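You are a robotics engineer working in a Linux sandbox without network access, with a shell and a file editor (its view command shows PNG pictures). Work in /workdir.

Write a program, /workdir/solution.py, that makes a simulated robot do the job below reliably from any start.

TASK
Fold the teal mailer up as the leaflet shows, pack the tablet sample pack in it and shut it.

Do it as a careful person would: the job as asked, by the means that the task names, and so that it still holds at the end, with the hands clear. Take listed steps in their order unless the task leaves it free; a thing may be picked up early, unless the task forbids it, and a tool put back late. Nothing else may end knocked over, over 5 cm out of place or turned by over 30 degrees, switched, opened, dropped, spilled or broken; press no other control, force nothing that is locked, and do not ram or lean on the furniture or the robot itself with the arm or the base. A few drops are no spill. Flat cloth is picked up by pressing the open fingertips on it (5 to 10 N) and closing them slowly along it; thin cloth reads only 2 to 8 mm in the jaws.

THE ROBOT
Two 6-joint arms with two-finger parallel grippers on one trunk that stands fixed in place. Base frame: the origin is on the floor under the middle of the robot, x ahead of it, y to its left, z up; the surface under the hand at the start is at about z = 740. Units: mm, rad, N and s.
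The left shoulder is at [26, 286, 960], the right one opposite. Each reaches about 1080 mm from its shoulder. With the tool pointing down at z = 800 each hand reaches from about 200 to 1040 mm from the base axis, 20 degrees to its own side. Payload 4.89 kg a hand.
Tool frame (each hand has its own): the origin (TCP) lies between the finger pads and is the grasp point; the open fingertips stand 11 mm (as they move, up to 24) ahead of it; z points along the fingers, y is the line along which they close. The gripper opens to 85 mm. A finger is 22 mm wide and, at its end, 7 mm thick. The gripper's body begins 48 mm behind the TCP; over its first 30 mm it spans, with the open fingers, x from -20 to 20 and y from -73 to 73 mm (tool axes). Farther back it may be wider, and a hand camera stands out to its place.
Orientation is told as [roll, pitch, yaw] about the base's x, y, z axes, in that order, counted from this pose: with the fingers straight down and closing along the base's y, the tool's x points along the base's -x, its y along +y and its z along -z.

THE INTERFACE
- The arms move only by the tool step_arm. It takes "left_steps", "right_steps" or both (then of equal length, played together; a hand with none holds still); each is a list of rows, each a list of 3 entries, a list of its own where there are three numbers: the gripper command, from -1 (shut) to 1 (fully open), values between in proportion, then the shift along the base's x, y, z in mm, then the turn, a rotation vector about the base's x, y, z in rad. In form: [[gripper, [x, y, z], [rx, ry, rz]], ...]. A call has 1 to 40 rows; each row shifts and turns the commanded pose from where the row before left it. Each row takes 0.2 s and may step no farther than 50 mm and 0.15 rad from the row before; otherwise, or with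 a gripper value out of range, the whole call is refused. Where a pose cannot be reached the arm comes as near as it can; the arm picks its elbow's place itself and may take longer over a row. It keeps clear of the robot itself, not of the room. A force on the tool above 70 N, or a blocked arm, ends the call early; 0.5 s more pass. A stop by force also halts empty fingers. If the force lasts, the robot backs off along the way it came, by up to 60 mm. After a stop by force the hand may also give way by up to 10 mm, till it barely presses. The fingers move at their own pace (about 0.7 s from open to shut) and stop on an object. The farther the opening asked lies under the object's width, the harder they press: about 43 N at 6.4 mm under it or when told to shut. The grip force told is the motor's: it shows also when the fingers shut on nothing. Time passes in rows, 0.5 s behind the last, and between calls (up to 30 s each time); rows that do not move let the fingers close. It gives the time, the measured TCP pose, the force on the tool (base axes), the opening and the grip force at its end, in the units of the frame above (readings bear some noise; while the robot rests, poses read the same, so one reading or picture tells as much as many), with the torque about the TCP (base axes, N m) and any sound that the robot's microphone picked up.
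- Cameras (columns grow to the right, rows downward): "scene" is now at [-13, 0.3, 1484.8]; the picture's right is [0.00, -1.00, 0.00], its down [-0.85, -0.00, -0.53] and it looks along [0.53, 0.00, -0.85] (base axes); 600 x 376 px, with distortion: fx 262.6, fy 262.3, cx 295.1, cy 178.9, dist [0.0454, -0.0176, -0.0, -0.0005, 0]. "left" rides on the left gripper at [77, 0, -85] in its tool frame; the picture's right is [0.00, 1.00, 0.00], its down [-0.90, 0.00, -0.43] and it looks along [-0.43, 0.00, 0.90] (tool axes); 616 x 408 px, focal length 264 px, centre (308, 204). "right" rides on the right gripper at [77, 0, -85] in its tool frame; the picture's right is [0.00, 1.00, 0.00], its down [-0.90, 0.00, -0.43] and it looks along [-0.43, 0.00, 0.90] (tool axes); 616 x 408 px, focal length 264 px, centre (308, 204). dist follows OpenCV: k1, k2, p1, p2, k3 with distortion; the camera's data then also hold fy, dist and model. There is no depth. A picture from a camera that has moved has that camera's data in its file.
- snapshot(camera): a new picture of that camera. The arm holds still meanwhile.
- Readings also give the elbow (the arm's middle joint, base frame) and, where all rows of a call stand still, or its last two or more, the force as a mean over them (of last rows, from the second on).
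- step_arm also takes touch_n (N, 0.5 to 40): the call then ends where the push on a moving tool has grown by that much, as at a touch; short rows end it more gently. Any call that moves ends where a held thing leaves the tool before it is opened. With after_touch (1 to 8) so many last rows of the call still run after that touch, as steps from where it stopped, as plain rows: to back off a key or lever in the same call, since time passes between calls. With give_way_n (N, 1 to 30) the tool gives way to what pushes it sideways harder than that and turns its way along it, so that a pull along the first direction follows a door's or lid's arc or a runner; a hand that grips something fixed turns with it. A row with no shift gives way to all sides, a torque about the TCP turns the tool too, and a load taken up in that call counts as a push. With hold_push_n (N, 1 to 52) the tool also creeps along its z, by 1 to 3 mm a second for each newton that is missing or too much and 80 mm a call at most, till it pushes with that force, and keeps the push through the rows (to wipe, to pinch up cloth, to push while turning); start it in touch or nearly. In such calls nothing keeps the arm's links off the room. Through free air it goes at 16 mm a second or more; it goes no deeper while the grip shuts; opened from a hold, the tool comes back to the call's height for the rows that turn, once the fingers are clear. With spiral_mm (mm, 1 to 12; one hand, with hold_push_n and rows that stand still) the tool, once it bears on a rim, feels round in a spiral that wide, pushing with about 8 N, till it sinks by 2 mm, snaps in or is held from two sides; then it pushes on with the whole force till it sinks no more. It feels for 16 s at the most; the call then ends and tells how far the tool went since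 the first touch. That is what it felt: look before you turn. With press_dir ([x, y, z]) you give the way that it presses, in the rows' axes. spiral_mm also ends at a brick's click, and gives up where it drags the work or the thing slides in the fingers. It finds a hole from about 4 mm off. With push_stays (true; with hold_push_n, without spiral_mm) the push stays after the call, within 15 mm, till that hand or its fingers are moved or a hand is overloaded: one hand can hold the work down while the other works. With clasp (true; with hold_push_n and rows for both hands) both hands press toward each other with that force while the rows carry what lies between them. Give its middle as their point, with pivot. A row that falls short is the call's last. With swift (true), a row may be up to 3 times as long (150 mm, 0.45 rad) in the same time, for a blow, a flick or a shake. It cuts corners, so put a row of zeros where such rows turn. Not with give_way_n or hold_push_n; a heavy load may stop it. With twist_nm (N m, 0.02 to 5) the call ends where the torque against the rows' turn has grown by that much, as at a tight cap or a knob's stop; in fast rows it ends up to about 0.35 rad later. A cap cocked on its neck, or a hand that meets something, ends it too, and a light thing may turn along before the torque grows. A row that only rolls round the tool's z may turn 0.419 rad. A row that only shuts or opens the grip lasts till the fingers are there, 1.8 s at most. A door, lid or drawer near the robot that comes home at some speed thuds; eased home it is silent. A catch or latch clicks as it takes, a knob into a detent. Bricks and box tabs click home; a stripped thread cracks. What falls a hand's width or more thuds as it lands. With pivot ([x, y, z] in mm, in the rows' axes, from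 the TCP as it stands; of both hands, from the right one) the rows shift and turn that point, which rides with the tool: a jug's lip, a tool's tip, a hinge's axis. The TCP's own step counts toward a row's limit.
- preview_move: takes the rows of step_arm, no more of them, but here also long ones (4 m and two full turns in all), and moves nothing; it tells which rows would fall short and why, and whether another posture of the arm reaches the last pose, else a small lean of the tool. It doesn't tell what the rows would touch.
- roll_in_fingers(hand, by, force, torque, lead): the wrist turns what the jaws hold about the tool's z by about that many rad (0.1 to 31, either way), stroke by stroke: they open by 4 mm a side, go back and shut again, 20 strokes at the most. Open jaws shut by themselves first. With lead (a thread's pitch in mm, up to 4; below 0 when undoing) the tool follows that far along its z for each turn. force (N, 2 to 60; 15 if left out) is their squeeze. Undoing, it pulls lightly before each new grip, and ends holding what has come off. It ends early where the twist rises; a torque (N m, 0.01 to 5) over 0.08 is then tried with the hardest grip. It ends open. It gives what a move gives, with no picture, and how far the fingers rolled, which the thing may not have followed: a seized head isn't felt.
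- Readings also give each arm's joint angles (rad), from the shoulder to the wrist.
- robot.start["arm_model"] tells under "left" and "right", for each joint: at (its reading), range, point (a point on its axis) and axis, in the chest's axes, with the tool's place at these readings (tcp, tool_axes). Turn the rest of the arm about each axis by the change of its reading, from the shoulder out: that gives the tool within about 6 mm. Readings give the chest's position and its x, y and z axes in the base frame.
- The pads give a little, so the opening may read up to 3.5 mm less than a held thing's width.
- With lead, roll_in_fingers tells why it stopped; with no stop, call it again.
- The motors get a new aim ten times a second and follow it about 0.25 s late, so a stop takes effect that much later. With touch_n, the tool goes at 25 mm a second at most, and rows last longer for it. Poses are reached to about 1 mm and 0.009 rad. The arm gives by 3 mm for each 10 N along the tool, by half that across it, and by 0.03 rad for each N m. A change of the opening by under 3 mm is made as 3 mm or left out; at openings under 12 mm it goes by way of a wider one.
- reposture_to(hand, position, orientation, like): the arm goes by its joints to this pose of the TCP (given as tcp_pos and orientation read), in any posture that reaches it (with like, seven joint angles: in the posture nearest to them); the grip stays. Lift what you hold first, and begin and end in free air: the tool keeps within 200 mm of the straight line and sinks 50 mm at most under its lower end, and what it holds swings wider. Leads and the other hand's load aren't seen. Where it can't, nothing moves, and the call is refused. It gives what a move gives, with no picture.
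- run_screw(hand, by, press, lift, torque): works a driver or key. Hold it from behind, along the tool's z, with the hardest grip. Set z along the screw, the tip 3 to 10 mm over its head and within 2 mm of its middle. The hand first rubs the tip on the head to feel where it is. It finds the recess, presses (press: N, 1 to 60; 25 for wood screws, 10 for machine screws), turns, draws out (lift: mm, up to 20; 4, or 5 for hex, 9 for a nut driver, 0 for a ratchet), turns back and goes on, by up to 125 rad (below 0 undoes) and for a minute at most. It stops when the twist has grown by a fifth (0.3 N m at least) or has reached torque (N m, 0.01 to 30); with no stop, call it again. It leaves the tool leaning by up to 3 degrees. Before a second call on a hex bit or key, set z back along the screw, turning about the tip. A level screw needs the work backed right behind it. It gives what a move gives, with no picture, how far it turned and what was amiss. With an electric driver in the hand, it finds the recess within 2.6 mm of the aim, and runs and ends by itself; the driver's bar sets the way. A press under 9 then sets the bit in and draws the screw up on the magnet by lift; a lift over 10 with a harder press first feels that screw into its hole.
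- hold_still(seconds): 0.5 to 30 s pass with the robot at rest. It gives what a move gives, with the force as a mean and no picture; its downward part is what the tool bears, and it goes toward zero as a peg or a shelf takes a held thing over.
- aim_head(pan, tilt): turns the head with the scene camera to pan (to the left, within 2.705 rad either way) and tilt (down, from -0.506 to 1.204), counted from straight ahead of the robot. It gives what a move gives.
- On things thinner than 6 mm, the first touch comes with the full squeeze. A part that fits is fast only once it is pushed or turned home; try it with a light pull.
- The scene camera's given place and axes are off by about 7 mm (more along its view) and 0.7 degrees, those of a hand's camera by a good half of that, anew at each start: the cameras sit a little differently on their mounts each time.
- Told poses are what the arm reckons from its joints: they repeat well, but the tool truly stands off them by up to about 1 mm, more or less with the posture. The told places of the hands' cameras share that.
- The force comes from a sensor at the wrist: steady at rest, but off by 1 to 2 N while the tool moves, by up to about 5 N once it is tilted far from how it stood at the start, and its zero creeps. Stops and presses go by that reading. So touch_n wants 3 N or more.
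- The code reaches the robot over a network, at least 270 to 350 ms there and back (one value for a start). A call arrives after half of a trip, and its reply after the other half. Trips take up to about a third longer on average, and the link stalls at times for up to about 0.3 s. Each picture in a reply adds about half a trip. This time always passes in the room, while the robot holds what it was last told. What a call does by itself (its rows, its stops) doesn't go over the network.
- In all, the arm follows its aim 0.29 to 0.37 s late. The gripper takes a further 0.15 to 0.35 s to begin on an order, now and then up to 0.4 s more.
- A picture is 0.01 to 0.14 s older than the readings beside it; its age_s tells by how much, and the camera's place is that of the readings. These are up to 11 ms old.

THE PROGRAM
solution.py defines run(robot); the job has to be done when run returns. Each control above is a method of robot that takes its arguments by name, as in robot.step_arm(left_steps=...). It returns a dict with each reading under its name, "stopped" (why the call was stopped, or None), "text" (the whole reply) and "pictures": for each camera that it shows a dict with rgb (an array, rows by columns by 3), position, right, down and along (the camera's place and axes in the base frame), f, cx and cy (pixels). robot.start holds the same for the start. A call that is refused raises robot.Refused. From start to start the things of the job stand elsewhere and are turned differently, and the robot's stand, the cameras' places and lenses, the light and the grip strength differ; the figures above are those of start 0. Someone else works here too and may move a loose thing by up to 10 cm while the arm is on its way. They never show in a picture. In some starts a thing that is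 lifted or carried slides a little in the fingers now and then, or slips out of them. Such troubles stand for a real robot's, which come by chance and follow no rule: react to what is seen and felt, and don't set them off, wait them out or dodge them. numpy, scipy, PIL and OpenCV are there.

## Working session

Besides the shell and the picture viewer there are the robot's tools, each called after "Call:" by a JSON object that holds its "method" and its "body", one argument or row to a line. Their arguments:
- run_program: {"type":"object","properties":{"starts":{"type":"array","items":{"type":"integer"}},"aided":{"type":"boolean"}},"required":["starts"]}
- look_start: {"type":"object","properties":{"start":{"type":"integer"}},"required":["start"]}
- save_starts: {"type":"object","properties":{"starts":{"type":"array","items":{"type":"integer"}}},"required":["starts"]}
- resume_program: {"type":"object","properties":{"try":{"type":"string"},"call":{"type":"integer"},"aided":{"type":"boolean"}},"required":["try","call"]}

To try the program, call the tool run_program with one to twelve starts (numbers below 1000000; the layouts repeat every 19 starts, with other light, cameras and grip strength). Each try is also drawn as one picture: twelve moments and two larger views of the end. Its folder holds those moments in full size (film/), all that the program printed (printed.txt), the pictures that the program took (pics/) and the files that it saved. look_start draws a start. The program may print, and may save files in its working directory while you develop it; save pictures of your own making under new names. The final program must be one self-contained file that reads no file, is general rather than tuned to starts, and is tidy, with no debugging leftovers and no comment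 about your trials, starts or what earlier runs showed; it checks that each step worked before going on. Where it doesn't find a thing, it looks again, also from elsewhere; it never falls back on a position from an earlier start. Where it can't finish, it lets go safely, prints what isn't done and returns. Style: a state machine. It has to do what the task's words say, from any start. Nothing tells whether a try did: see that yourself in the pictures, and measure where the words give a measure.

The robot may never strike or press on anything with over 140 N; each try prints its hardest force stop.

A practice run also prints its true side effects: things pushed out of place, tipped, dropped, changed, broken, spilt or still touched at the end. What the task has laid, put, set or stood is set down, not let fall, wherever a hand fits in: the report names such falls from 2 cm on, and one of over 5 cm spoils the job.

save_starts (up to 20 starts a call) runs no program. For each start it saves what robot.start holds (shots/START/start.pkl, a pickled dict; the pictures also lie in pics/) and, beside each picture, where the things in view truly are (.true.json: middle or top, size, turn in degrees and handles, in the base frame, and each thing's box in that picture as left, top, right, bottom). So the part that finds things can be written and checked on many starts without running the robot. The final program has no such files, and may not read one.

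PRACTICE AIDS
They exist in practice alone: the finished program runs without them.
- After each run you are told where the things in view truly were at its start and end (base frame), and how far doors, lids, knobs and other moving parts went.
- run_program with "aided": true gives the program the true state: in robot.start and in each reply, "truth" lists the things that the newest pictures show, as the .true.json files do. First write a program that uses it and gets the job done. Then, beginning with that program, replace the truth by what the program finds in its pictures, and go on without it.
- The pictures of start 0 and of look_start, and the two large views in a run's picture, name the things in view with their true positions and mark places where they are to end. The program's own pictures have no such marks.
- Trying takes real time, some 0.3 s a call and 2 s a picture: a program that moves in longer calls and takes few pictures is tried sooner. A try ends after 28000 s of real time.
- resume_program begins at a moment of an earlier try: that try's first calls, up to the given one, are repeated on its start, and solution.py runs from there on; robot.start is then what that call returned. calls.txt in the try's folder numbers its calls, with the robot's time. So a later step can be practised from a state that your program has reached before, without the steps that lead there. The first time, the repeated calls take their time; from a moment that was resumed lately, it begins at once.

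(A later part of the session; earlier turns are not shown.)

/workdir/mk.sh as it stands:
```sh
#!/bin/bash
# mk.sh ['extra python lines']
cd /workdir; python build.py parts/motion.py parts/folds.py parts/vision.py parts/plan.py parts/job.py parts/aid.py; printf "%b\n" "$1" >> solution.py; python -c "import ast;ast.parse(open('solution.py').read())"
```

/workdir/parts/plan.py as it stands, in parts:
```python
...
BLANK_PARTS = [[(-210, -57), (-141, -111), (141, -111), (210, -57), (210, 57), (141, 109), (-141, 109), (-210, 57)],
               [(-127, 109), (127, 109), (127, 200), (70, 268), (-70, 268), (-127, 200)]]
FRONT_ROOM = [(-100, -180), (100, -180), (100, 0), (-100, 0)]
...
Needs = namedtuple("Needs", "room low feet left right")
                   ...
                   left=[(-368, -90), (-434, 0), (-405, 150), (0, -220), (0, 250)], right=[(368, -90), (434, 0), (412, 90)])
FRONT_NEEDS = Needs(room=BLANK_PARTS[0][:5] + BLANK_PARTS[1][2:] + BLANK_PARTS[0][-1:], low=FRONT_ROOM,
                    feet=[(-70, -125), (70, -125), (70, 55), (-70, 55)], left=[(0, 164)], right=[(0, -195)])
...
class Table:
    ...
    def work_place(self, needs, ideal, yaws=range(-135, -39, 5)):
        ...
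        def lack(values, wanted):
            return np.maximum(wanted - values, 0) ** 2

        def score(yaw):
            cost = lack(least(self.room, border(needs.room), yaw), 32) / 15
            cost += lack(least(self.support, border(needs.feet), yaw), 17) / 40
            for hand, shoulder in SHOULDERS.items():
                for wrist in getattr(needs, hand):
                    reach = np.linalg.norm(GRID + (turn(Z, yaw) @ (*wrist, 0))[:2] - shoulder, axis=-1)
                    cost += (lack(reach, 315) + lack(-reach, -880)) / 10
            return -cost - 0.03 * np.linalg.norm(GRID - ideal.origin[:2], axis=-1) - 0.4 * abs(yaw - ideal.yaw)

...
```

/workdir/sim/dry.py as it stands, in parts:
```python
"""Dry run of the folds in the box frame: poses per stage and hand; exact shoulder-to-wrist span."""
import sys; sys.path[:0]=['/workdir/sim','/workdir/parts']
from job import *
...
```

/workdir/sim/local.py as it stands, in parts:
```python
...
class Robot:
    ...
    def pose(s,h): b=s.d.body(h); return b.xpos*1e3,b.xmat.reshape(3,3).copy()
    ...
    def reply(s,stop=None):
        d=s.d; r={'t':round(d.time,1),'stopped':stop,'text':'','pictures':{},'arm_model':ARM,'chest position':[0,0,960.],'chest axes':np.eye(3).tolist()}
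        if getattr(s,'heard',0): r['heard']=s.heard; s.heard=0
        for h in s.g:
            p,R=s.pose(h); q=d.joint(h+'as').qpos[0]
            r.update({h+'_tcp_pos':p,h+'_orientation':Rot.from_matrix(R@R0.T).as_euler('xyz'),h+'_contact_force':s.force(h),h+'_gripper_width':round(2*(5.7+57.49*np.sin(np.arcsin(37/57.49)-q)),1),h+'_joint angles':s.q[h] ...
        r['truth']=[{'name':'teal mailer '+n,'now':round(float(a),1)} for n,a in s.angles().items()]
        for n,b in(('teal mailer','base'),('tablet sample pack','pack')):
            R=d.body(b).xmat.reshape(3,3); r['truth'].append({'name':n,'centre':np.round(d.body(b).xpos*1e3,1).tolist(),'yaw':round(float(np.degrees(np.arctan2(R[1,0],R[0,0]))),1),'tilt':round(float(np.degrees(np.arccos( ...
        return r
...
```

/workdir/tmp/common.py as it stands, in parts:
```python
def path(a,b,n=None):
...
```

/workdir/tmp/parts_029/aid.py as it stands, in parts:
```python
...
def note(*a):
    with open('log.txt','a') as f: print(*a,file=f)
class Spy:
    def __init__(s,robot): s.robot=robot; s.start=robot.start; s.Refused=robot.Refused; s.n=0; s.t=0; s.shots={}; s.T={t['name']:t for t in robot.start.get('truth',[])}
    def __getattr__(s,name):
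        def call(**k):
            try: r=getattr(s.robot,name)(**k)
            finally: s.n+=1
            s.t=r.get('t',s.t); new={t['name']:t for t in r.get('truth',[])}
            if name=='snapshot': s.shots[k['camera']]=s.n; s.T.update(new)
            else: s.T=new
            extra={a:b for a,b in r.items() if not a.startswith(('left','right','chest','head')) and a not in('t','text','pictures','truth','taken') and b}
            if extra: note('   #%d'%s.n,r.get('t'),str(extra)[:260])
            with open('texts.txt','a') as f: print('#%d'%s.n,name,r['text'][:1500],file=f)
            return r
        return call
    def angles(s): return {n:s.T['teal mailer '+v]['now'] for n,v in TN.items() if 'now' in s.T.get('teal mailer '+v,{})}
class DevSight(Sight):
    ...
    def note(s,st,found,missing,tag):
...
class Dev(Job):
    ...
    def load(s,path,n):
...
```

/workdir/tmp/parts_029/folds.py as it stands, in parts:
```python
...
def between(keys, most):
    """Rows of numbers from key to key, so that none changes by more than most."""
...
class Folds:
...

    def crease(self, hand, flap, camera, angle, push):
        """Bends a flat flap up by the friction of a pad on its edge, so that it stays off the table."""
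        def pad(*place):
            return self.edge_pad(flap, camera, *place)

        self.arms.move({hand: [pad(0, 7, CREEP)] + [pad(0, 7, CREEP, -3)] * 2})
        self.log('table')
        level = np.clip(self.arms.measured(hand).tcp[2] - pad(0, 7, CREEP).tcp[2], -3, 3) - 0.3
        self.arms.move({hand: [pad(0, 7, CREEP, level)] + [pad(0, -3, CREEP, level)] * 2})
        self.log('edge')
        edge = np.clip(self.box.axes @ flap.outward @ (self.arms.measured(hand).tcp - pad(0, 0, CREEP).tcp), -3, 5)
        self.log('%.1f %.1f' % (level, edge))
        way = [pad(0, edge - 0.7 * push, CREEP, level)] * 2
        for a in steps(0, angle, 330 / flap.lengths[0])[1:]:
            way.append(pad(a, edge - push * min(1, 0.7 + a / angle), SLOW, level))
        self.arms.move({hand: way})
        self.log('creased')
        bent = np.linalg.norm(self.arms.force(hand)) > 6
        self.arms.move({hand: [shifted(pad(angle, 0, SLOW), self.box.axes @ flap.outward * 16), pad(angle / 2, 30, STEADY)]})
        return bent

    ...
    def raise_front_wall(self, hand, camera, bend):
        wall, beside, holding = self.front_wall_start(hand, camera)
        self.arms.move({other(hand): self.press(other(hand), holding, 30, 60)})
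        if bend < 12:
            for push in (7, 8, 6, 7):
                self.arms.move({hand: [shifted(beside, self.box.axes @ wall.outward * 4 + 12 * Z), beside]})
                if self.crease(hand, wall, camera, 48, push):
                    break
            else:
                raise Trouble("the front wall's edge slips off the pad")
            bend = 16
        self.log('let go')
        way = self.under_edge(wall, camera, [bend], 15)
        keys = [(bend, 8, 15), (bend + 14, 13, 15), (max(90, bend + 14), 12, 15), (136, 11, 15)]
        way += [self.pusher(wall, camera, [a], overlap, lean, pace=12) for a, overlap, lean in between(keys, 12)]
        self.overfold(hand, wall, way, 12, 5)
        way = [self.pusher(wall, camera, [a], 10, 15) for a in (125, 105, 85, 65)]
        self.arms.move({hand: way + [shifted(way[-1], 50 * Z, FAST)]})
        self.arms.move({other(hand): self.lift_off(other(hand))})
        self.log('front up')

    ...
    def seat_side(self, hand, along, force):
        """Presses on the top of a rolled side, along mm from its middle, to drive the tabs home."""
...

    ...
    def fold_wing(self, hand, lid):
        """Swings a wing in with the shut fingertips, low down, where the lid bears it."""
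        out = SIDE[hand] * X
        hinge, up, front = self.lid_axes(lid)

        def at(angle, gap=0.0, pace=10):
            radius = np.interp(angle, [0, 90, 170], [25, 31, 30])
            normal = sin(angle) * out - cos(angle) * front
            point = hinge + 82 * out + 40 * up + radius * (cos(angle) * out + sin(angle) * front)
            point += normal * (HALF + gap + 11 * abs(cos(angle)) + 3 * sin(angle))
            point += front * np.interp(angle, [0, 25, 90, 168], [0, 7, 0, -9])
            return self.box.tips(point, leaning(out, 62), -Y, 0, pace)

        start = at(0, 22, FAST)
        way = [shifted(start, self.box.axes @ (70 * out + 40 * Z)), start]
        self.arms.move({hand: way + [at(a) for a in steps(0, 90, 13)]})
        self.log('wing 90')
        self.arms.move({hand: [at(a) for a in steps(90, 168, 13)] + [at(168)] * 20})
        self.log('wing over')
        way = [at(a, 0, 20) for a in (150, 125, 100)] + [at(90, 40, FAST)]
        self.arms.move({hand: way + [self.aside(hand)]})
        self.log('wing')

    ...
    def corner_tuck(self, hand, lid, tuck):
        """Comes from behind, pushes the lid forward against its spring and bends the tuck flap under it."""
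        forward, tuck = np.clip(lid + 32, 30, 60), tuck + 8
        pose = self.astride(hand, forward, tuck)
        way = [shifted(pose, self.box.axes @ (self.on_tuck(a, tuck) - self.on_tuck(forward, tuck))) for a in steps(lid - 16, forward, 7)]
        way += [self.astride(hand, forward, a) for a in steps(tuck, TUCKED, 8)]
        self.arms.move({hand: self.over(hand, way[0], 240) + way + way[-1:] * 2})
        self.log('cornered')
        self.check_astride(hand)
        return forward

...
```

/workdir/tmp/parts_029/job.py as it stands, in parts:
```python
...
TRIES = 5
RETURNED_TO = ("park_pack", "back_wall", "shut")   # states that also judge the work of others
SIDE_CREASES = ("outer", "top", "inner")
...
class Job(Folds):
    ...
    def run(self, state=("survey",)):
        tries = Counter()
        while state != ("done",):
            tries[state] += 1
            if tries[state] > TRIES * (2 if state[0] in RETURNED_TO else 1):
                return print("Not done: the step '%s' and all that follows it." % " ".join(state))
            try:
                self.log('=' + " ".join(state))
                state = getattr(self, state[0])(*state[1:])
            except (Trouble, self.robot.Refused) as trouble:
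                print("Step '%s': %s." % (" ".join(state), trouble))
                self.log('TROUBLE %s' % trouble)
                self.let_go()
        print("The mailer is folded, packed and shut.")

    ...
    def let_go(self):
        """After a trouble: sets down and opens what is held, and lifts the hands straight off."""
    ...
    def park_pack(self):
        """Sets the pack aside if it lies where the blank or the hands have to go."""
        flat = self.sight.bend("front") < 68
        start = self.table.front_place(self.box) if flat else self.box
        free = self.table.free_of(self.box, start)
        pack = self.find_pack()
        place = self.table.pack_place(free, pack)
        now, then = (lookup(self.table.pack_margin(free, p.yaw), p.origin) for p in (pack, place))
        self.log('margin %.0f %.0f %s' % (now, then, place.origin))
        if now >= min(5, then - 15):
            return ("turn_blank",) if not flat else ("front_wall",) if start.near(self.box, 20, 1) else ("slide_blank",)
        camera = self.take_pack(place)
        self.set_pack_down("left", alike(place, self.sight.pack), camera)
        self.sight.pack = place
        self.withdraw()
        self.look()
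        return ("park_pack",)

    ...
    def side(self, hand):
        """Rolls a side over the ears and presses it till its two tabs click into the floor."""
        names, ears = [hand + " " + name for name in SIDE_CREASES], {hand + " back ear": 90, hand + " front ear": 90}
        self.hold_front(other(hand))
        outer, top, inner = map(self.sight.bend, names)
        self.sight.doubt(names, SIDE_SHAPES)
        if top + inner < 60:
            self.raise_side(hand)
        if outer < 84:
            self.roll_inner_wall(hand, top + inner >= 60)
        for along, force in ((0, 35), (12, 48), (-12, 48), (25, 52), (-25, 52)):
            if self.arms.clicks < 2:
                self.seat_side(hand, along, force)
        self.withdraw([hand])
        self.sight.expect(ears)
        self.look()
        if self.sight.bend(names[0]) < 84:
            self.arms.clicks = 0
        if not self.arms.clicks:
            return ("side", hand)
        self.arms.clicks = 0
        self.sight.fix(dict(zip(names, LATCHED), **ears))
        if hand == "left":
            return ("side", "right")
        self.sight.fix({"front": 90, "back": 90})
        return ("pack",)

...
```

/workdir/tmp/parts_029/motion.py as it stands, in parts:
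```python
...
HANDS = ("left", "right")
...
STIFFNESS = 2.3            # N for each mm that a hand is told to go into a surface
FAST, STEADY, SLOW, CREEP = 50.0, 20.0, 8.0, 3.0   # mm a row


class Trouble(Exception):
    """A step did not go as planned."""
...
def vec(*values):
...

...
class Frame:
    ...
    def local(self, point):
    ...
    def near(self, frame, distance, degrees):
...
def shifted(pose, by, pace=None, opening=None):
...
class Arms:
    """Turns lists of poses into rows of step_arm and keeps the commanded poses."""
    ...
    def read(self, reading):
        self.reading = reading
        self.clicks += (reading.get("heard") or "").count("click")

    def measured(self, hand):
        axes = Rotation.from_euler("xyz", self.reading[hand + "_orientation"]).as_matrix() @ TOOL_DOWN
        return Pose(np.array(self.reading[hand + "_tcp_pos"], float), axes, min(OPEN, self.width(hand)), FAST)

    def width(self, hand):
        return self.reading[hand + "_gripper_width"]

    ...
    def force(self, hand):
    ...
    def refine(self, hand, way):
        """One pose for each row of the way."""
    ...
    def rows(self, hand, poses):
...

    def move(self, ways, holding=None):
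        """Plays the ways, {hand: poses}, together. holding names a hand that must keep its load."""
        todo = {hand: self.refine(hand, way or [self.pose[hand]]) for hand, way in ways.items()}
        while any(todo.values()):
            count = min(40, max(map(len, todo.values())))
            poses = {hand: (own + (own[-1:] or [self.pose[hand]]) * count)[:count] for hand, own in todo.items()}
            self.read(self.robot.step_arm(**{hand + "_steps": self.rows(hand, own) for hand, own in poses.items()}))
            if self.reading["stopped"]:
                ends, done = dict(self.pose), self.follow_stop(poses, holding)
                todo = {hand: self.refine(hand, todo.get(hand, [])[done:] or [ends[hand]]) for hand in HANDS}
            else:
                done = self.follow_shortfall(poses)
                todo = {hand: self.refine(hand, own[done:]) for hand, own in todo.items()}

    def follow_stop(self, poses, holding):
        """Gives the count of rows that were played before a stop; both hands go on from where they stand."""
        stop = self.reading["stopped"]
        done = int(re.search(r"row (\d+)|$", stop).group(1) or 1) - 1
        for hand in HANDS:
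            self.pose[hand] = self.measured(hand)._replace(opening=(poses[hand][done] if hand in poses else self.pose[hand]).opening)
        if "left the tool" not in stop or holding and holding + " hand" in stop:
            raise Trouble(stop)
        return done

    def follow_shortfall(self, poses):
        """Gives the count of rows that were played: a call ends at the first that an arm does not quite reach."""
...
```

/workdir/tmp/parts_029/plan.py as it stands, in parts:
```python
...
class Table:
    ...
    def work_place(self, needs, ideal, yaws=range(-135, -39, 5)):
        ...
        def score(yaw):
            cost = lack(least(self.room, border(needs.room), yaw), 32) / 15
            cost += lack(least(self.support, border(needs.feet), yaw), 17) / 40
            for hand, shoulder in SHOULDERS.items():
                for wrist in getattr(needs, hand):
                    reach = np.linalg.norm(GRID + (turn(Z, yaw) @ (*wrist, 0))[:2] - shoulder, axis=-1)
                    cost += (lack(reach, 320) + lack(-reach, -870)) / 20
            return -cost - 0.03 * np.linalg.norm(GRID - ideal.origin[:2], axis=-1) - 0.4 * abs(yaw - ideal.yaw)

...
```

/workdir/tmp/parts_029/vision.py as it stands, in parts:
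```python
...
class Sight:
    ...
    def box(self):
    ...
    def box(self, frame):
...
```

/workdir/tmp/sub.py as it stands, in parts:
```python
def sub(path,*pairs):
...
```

View /workdir/tmp/a.png

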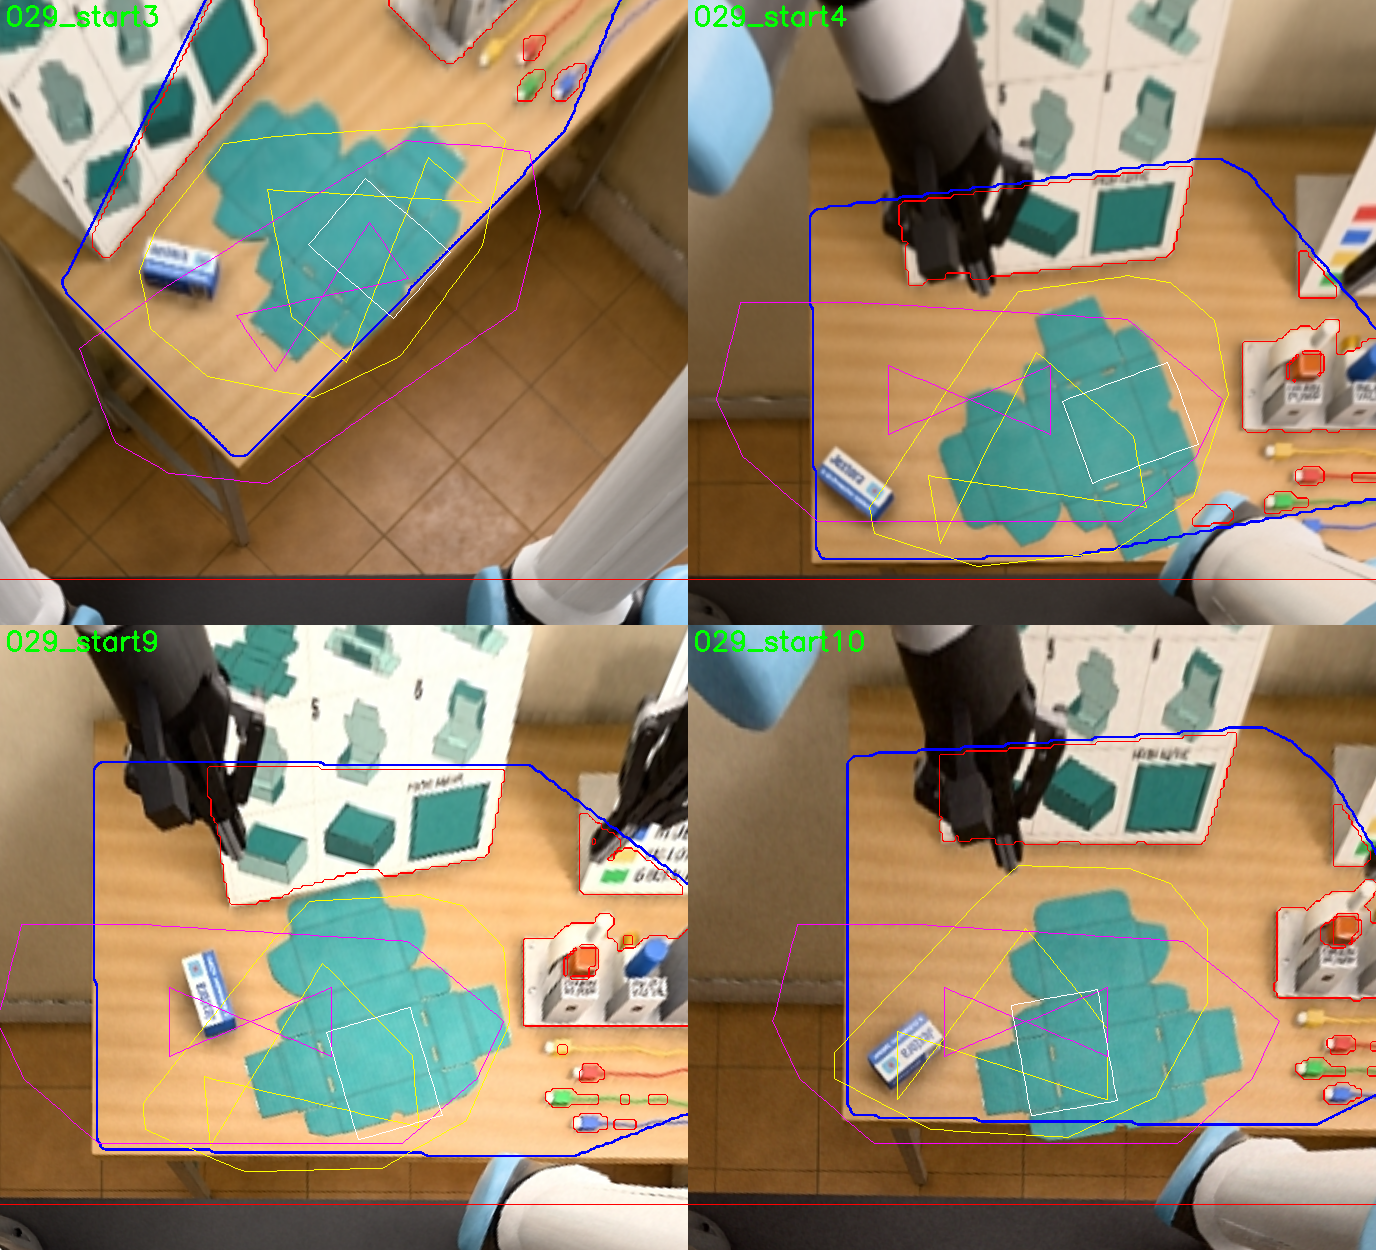

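```bash
cd /workdir && python - <<'E'
import sys; sys.path.insert(0,'tmp')
from sub import *
between('parts/motion.py','    def move(self','    def follow_stop','''    def move(self, ways, holding=None):
        """Plays the ways, {hand: poses}, together. holding names a hand that must keep its load."""
        goals = {hand: self.refine(hand, way or [self.pose[hand]]) for hand, way in ways.items()}
        for _ in range(MOST_CALLS):
            todo = {hand: self.refine(hand, own) for hand, own in goals.items()}
            count = min(40, max(map(len, todo.values())))
            poses = {hand: (own + (own[-1:] or [self.pose[hand]]) * count)[:count] for hand, own in todo.items()}
            self.read(self.robot.step_arm(**{hand + "_steps": self.rows(hand, own) for hand, own in poses.items()}))
            if self.reading["stopped"]:
                ends, done = dict(self.pose), self.follow_stop(poses, holding)
                goals = {hand: todo.get(hand, [])[done:] or [ends[hand]] for hand in HANDS}
            else:
                done = self.follow_shortfall(poses)
                goals = {hand: own[max(1, done + len(own) - len(todo[hand])):] for hand, own in goals.items()}
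            if not any(goals.values()):
                return
        raise Trouble("the hands do not get to their poses")

''')
sub('parts/motion.py',
("FAST, STEADY, SLOW, CREEP = 50.0, 20.0, 8.0, 3.0   # mm a row\n","FAST, STEADY, SLOW, CREEP = 50.0, 20.0, 8.0, 3.0   # mm a row\nMOST_CALLS = 16            # for one move\n"),
("""        self.reading = reading
""","""        self.reading = reading
"""))
sub('parts/folds.py',
("def crease(self, hand, flap, camera, angle, push):","def crease(self, hand, flap, camera, angle, gap, push):"),
("[pad(0, 7, CREEP)] + [pad(0, 7, CREEP, -3)] * 2","[pad(0, gap, CREEP)] + [pad(0, gap, CREEP, -3)] * 2"),
("pad(0, 7, CREEP).tcp[2], -3, 3)","pad(0, gap, CREEP).tcp[2], -3, 3)"),
("[pad(0, 7, CREEP, level)] + [pad(0, -3","[pad(0, gap, CREEP, level)] + [pad(0, -3"),
("for push in (7, 8, 6, 7):","for gap, push in ((7, 7), (4, 8), (7, 6), (2.5, 7)):"),
("self.crease(hand, wall, camera, 48, push)","self.crease(hand, wall, camera, 48, gap, push)"),
("way = [shifted(start, self.box.axes @ (70 * out + 40 * Z)), start]","way = [shifted(start, self.box.axes @ (50 * out + 40 * Z)), start]"),
("forward, tuck = np.clip(lid + 32, 30, 60), tuck + 8","forward, tuck = np.clip(lid + 32, 30, 60), min(tuck, 40) + 8"))
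sub('parts/plan.py',
("FRONT_NEEDS = Needs(room=BLANK_PARTS[0][:5] + BLANK_PARTS[1][2:] + BLANK_PARTS[0][-1:], low=FRONT_ROOM,",
 "FRONT_NEEDS = Needs(room=BLANK_PARTS[0][:5] + [(127, 190), (70, 256), (-70, 256), (-127, 190), (-210, 57)], low=FRONT_ROOM,"),
("lack(-reach, -880)","lack(-reach, -870)"))
sub('parts/job.py',
('RETURNED_TO = ("park_pack", "back_wall", "shut")','PATIENCE = 1500.0                  # seconds for the whole job\nRETURNED_TO = ("park_pack", "back_wall", "pack", "shut")'),
("if tries[state] > TRIES * (2 if state[0] in RETURNED_TO else 1):\n",
 "if tries[state] > TRIES * (2 if state[0] in RETURNED_TO else 1) or self.arms.reading[\"t\"] > PATIENCE:\n                self.let_go()\n"),
("start.near(self.box, 20, 1)","start.near(self.box, 9, 1)"),
("""            if self.arms.clicks < 2:
                self.seat_side(hand, along, force)
""","""            self.seat_side(hand, along, force)
            if self.arms.clicks >= 2:
                break
"""))
sub('parts/aid.py',
("        def call(**k):\n","        def call(**k):\n            if s.n>s.MOST or s.t>Dev.LIMIT: note('CUT OFF'); raise KeyboardInterrupt\n"),
("class Spy:\n","class Spy:\n    MOST=480\n"))
sub('sim/local.py',("h+'_joint angles':s.q[h].tolist()})","h+'_joint angles':s.q[h].tolist(),h+'_grip_force':abs(d.actuator(h).force[0])*9})"))
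E
cat > sim/tmove.py <<'E'
# move() against a robot that cannot get beyond x=500 and that stops at random
import sys; sys.path[:0]=['/workdir/parts']
from motion import *
rng=np.random.default_rng(0)
class R:
    def __init__(s,stops): s.p={h:vec(300,0,900) for h in HANDS}; s.n=0; s.stops=stops; s.start=s.reply()
    def reply(s,**k): return {'stopped':None,**{h+a:b for h in HANDS for a,b in(('_orientation',[0,0,0]),('_tcp_pos',s.p[h].copy()),('_gripper_width',3))},**k}
    def step_arm(s,**k):
        s.n+=1
        for i in range(len(next(iter(k.values())))):
            out={}
            for h,r in k.items():
                h=h[:-6]; assert np.linalg.norm(r[i][1])<=50; s.p[h]=s.p[h]+r[i][1]
                if s.p[h][0]>500.5: s.p[h][0]=500; out[h+' hand out of reach, approached']='row %d (x)'%(i+1)
            if out: return s.reply(**out)
            if rng.random()<s.stops: return s.reply(stopped='stopped in row %d (left hand): the held thing left the tool'%(i+1))
        return s.reply()
for stops in(0,.05,1):
  for far in(480,505,527,560):
    for pace in(FAST,SLOW):
        r=R(stops); a=Arms(r); P=a.pose['left']
        try: a.move({'left':[shifted(P,vec(far-300,0,0),pace),shifted(P,vec(far-300,0,-60),pace),shifted(P,vec(100,50,-60),pace)],'right':[shifted(P,vec(0,-200,0))]}); e=''
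        except Trouble as t: e=t
        print(stops,far,pace,r.n,r.p['left'].round(),r.p['right'].round(),e)
E
python sim/tmove.py; cd sim; python places2.py 029_start3,029_start4;  (python places.py "[2,3,7,14,17]" > ../tmp/r1.txt 2>&1 & python places.py "[10,12,18,0]" > ../tmp/r2.txt 2>&1; wait); cat ../tmp/r1.txt ../tmp/r2.txt
```

```text
0 480 50.0 1 [400.  50. 840.] [ 300. -200.  900.] 
0 480 8.0 2 [400.  50. 840.] [ 300. -200.  900.] 
0 505 50.0 4 [400.  50. 840.] [ 300. -200.  900.] 
0 505 8.0 10 [400.  50. 840.] [ 300. -200.  900.] 
0 527 50.0 4 [400.  50. 840.] [ 300. -200.  900.] 
0 527 8.0 16 [400.  50. 840.] [ 300. -200.  900.] 
0 560 50.0 6 [400.  50. 840.] [ 300. -200.  900.] 
0 560 8.0 16 [500.   0. 877.] [ 300. -200.  900.] the hands do not get to their poses
0.05 480 50.0 1 [400.  50. 840.] [ 300. -200.  900.] 
0.05 480 8.0 2 [400.  50. 840.] [ 300. -200.  900.] 
0.05 505 50.0 4 [400.  50. 840.] [ 300. -200.  900.] 
0.05 505 8.0 11 [400.  50. 840.] [ 300. -200.  900.] 
0.05 527 50.0 4 [400.  50. 840.] [ 300. -200.  900.] 
0.05 527 8.0 16 [500.   4. 850.] [ 300. -200.  900.] the hands do not get to their poses
0.05 560 50.0 6 [400.  50. 840.] [ 300. -200.  900.] 
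0.05 560 8.0 16 [500.   0. 885.] [ 300. -200.  900.] the hands do not get to their poses
1 480 50.0 16 [345.   0. 900.] [300. -40. 900.] the hands do not get to their poses
1 480 8.0 16 [308.   0. 900.] [300. -40. 900.] the hands do not get to their poses
1 505 50.0 16 [341.   0. 900.] [300. -40. 900.] the hands do not get to their poses
1 505 8.0 16 [308.   0. 900.] [300. -40. 900.] the hands do not get to their poses
1 527 50.0 16 [345.   0. 900.] [300. -40. 900.] the hands do not get to their poses
1 527 8.0 16 [308.   0. 900.] [300. -40. 900.] the hands do not get to their poses
1 560 50.0 16 [343.   0. 900.] [300. -40. 900.] the hands do not get to their poses
1 560 8.0 16 [308.   0. 900.] [300. -40. 900.] the hands do not get to their poses
029_start3 front sup -17 slide [11.3 13.2] | l [ 635 -125] -40 sc-45 room 25 sup -8 [] | [615 -55] -55 sc-8 room 92 sup 17 []
029_start4 front sup 112  | r [ 320 -145] -80 sc-16 room 21 sup 30 [] | [460   0] -90 sc-9 room 35 sup 125 []
2 front sup 80  | r [350 -20] -90 sc-3 room 30 sup 15 [] | [465 -20] -90 sc-1 room 65 sup 95 []
3 front sup -18 slide [17.6  8.8] | l [ 630 -100] -40 sc-45 room 25 sup -8 [] | [615 -35] -55 sc-8 room 92 sup 17 []
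7 front sup -40 slide [48.5  2.2] | r [420 -90] -90 sc-0 room 50 sup 15 [] | [490 -50] -90 sc-1 room 32 sup 85 []
14 front sup 115  | r [330  20] -90 sc-8 room 25 sup 15 [] | [465  20] -90 sc-2 room 65 sup 90 []
17 front sup 90  | r [320 -15] -85 sc-10 room 25 sup 45 [] | [490   0] -85 sc-3 room 30 sup 125 []
10 front sup -45 slide [51.6 80.7] | r [400 -90] -90 sc-1 room 35 sup 40 [] | [470 -90] -90 sc-0 room 33 sup 110 []
12 front sup 160  | r [425  -5] -90 sc-3 room 35 sup 20 [] | [495  55] -90 sc-2 room 32 sup 90 []
18 front sup -30 slide [40.7  0.5] | r [400 -90] -90 sc-1 room 35 sup 55 [] | [465 -80] -90 sc-0 room 32 sup 120 []
0 front sup 20  | r [ 380 -105] -90 sc-1 room 32 sup 30 [] | [465 -80] -90 sc-1 room 32 sup 116 []
```

```bash
cd /workdir && ./mk.sh "Dev.LIMIT=850\nDevSight.HELP=False" && grep -n "while " solution.py
```

```text
1200:        """Where the flat blank is to lie while its front wall is raised: where it is, unless that is out of reach."""
1264:        while state != ("done",):
```

Call:
{"method": "run_program", "body": {
  "starts": [2,3,4,5,6,7,8,11,13,14,15,17],
  "aided": true
}}

```text
start 2: the program ran to its end; ended at 565 s after 240 calls; force stops 0; side effects: none; picture: runs/030_start2/film.png
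truly, at the start (base frame, mm): teal mailer middle [414.0, -125.0, 741.0], turned -172.0 degrees; tablet sample pack middle [405.0, 59.0, 754.0], turned -151.0 degrees; teal mailer inside top [415.0, -129.0, 743.0], turned -172.0 degrees; teal mailer left lid wing middle [539.0, -276.0, 741.0], turned to 0.0 degrees (shut 90.0, open 0.0); teal mailer tuck flap middle [449.0, -367.0, 741.0], turned to -0.0 degrees (shut 90.0, open 0.0); teal mailer left back ear middle [540.0, -190.0, 741.0], turned to 0.0 degrees (shut 90.0, open 0.0); teal mailer lid middle [438.0, -290.0, 741.0], turned to -0.0 degrees (shut 90.0, open 0.0); teal mailer back wall middle [426.0, -208.0, 741.0], turned to -0.0 degrees (shut 90.0, open 0.0); teal mailer left wall top middle [565.0, -103.0, 741.0], turned to 0.0 degrees (shut 90.0, open 0.0); teal mailer left inner wall middle [595.0, -99.0, 741.0], turned to 0.0 degrees (shut 90.0, open 0.0); teal mailer left outer wall middle [534.0, -108.0, 741.0], turned to -0.0 degrees (shut 90.0, open 0.0); mailer leaflet middle [807.0, -116.0, 873.0], turned -88.0 degrees; teal mailer left front ear middle [516.0, -27.0, 741.0], turned to -0.0 degrees (shut 90.0, open 0.0); teal mailer right lid wing middle [337.0, -305.0, 741.0], turned to 0.0 degrees (shut 90.0, open 0.0); yellow plug middle [420.0, -544.0, 747.0], turned 0.0 degrees; teal mailer front wall middle [402.0, -42.0, 741.0], turned to 0.0 degrees (shut 90.0, open 0.0)
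truly, at the end (base frame, mm): teal mailer left wall top middle [468.0, 36.0, 796.0], turned to 92.4 degrees (shut 90.0, open 0.0); teal mailer right wall top middle [460.0, -144.0, 796.0], turned to 93.4 degrees (shut 90.0, open 0.0); teal mailer left outer wall middle [468.0, 40.0, 769.0], turned to 89.5 degrees (shut 90.0, open 0.0); teal mailer right outer wall middle [460.0, -147.0, 769.0], turned to 89.5 degrees (shut 90.0, open 0.0); teal mailer left inner wall middle [468.0, 32.0, 769.0], turned to 86.9 degrees (shut 90.0, open 0.0); teal mailer left lid wing middle [468.0, 26.0, 774.0], turned to 96.4 degrees (shut 90.0, open 0.0); teal mailer right inner wall middle [461.0, -140.0, 769.0], turned to 85.8 degrees (shut 90.0, open 0.0); teal mailer right lid wing middle [461.0, -134.0, 774.0], turned to 95.0 degrees (shut 90.0, open 0.0); teal mailer lid middle [465.0, -54.0, 794.0], turned to 91.3 degrees (shut 90.0, open 0.0); teal mailer tuck flap middle [410.0, -52.0, 768.0], turned to 88.2 degrees (shut 90.0, open 0.0); teal mailer front wall middle [407.0, -52.0, 769.0], turned to 89.5 degrees (shut 90.0, open 0.0); teal mailer back wall middle [520.0, -56.0, 769.0], turned to 90.9 degrees (shut 90.0, open 0.0); yellow plug middle [420.0, -544.0, 747.0], turned 0.0 degrees; green plug middle [340.0, -544.0, 747.0], turned 0.0 degrees; red plug middle [380.0, -588.0, 747.0], turned 0.0 degrees; blue plug middle [300.0, -588.0, 747.0], turned 0.0 degrees
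truly, parts that move: teal mailer left lid wing turns from 90 (shut) to 0 (open) degrees: 0 at the start, 0 to 166.9 on the way, 96.4 at the end; teal mailer tuck flap turns from 90 (shut) to 0 (open) degrees: -0 at the start, -0 to 114 on the way, 88.2 at the end; teal mailer left back ear turns from 90 (shut) to 0 (open) degrees: 0 at the start, -58.8 to 150.4 on the way, 89.5 at the end; teal mailer lid turns from 90 (shut) to 0 (open) degrees: -0 at the start, -15.9 to 91.3 on the way, 91.3 at the end; teal mailer back wall turns from 90 (shut) to 0 (open) degrees: -0 at the start, -0 to 156.4 on the way, 90.9 at the end; teal mailer left wall top turns from 90 (shut) to 0 (open) degrees: 0 at the start, -0.7 to 98.2 on the way, 92.4 at the end; teal mailer left inner wall turns from 90 (shut) to 0 (open) degrees: 0 at the start, 0 to 109.1 on the way, 86.9 at the end; teal mailer left outer wall turns from 90 (shut) to 0 (open) degrees: -0 at the start, -0 to 90.5 on the way, 89.5 at the end
The mailer is folded, packed and shut.

start 3: the program ran to its end; ended at 566 s after 256 calls; force stops 0; side effects: none; picture: runs/030_start3/film.png
truly, at the start (base frame, mm): teal mailer middle [708.0, -123.0, 741.0], turned -41.0 degrees; tablet sample pack middle [656.0, 158.0, 754.0], turned -104.0 degrees; teal mailer inside top [710.0, -120.0, 743.0], turned -41.0 degrees; teal mailer front wall middle [652.0, -186.0, 741.0], turned to 0.0 degrees (shut 90.0, open 0.0); teal mailer left inner wall middle [571.0, -3.0, 741.0], turned to 0.0 degrees (shut 90.0, open 0.0); teal mailer left back ear middle [676.0, 15.0, 741.0], turned to 0.0 degrees (shut 90.0, open 0.0); teal mailer left lid wing middle [742.0, 70.0, 741.0], turned to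 0.0 degrees (shut 90.0, open 0.0); teal mailer right front ear middle [739.0, -261.0, 741.0], turned to -0.0 degrees (shut 90.0, open 0.0); teal mailer left wall top middle [594.0, -23.0, 741.0], turned to 0.0 degrees (shut 90.0, open 0.0); teal mailer left front ear middle [567.0, -109.0, 741.0], turned to -0.0 degrees (shut 90.0, open 0.0); teal mailer left outer wall middle [617.0, -43.0, 741.0], turned to -0.0 degrees (shut 90.0, open 0.0); mailer leaflet middle [906.0, 225.0, 873.0], turned -38.0 degrees; teal mailer right outer wall middle [799.0, -203.0, 741.0], turned to -0.0 degrees (shut 90.0, open 0.0); teal mailer right wall top middle [822.0, -224.0, 741.0], turned to 0.0 degrees (shut 90.0, open 0.0); teal mailer lid middle [818.0, 2.0, 741.0], turned to -0.0 degrees (shut 90.0, open 0.0)
truly, at the end (base frame, mm): teal mailer middle [616.0, -51.0, 741.0], turned -52.0 degrees; teal mailer right wall top middle [671.0, -123.0, 796.0], turned to 93.6 degrees (shut 90.0, open 0.0); teal mailer left wall top middle [561.0, 20.0, 796.0], turned to 92.0 degrees (shut 90.0, open 0.0); teal mailer right outer wall middle [673.0, -125.0, 769.0], turned to 89.5 degrees (shut 90.0, open 0.0); teal mailer right lid wing middle [664.0, -115.0, 778.0], turned to 96.9 degrees (shut 90.0, open 0.0); teal mailer left outer wall middle [559.0, 23.0, 769.0], turned to 89.5 degrees (shut 90.0, open 0.0); teal mailer left lid wing middle [566.0, 12.0, 778.0], turned to 93.2 degrees (shut 90.0, open 0.0); teal mailer left inner wall middle [563.0, 17.0, 769.0], turned to 87.2 degrees (shut 90.0, open 0.0); teal mailer lid middle [616.0, -51.0, 798.0], turned to 87.8 degrees (shut 90.0, open 0.0); teal mailer tuck flap middle [573.0, -84.0, 775.0], turned to 91.7 degrees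 (shut 90.0, open 0.0); teal mailer front wall middle [571.0, -86.0, 769.0], turned to 89.2 degrees (shut 90.0, open 0.0); teal mailer back wall middle [660.0, -17.0, 769.0], turned to 91.0 degrees (shut 90.0, open 0.0); green plug middle [944.0, -392.0, 747.0], turned 45.0 degrees; yellow plug middle [1000.0, -336.0, 747.0], turned 45.0 degrees; blue plug middle [946.0, -451.0, 747.0], turned 45.0 degrees; red plug middle [1003.0, -395.0, 747.0], turned 45.0 degrees
truly, parts that move: teal mailer front wall turns from 90 (shut) to 0 (open) degrees: 0 at the start, 0 to 142.6 on the way, 89.2 at the end; teal mailer left inner wall turns from 90 (shut) to 0 (open) degrees: 0 at the start, 0 to 109.1 on the way, 87.2 at the end; teal mailer left back ear turns from 90 (shut) to 0 (open) degrees: 0 at the start, -54.8 to 145.1 on the way, 89.5 at the end; teal mailer left lid wing turns from 90 (shut) to 0 (open) degrees: 0 at the start, 0 to 161.7 on the way, 93.2 at the end; teal mailer right front ear turns from 90 (shut) to 0 (open) degrees: -0 at the start, -17.4 to 151.7 on the way, 89.5 at the end; teal mailer left wall top turns from 90 (shut) to 0 (open) degrees: 0 at the start, 0 to 98.9 on the way, 92 at the end; teal mailer left front ear turns from 90 (shut) to 0 (open) degrees: -0 at the start, -17.4 to 152.1 on the way, 89.5 at the end; teal mailer left outer wall turns from 90 (shut) to 0 (open) degrees: -0 at the start, -0 to 90.5 on the way, 89.5 at the end
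The mailer is folded, packed and shut.

start 4: the program ran to its end; ended at 550 s after 239 calls; force stops 0; side effects: none; picture: runs/030_start4/film.png
truly, at the start (base frame, mm): teal mailer middle [410.0, -225.0, 741.0], turned 20.0 degrees; tablet sample pack middle [315.0, 179.0, 754.0], turned -128.0 degrees; teal mailer inside top [409.0, -221.0, 743.0], turned 20.0 degrees; yellow plug middle [370.0, -494.0, 747.0], turned 0.0 degrees; teal mailer front wall middle [439.0, -304.0, 741.0], turned to 0.0 degrees (shut 90.0, open 0.0); red plug middle [330.0, -538.0, 747.0], turned 0.0 degrees; teal mailer left front ear middle [331.0, -342.0, 741.0], turned to -0.0 degrees (shut 90.0, open 0.0); green plug middle [290.0, -494.0, 747.0], turned 0.0 degrees; teal mailer right front ear middle [547.0, -264.0, 741.0], turned to -0.0 degrees (shut 90.0, open 0.0); mailer leaflet middle [759.0, -104.0, 873.0], turned -84.0 degrees; teal mailer right lid wing middle [449.0, -33.0, 741.0], turned to 0.0 degrees (shut 90.0, open 0.0); teal mailer right back ear middle [490.0, -108.0, 741.0], turned to 0.0 degrees (shut 90.0, open 0.0); teal mailer left outer wall middle [297.0, -267.0, 741.0], turned to -0.0 degrees (shut 90.0, open 0.0); teal mailer right outer wall middle [524.0, -184.0, 741.0], turned to -0.0 degrees (shut 90.0, open 0.0); teal mailer left wall top middle [268.0, -277.0, 741.0], turned to 0.0 degrees (shut 90.0, open 0.0); teal mailer right inner wall middle [582.0, -163.0, 741.0], turned to 0.0 degrees (shut 90.0, open 0.0)
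truly, at the end (base frame, mm): teal mailer right wall top middle [475.0, -83.0, 796.0], turned to 93.2 degrees (shut 90.0, open 0.0); teal mailer left wall top middle [464.0, 97.0, 796.0], turned to 92.7 degrees (shut 90.0, open 0.0); teal mailer right outer wall middle [475.0, -87.0, 769.0], turned to 89.5 degrees (shut 90.0, open 0.0); teal mailer left outer wall middle [464.0, 100.0, 769.0], turned to 89.5 degrees (shut 90.0, open 0.0); teal mailer right lid wing middle [474.0, -75.0, 774.0], turned to 90.3 degrees (shut 90.0, open 0.0); teal mailer right inner wall middle [474.0, -80.0, 769.0], turned to 86.0 degrees (shut 90.0, open 0.0); teal mailer left inner wall middle [464.0, 93.0, 769.0], turned to 86.6 degrees (shut 90.0, open 0.0); teal mailer left lid wing middle [465.0, 86.0, 774.0], turned to 96.1 degrees (shut 90.0, open 0.0); teal mailer lid middle [470.0, 7.0, 794.0], turned to 91.3 degrees (shut 90.0, open 0.0); teal mailer front wall middle [413.0, 3.0, 769.0], turned to 89.4 degrees (shut 90.0, open 0.0); teal mailer tuck flap middle [416.0, 3.0, 768.0], turned to 88.2 degrees (shut 90.0, open 0.0); teal mailer back wall middle [525.0, 10.0, 769.0], turned to 91.0 degrees (shut 90.0, open 0.0); mailer leaflet middle [759.0, -104.0, 873.0], turned -84.0 degrees; yellow plug middle [370.0, -494.0, 747.0], turned 0.0 degrees; green plug middle [290.0, -494.0, 747.0], turned 0.0 degrees; red plug middle [330.0, -538.0, 747.0], turned 0.0 degrees
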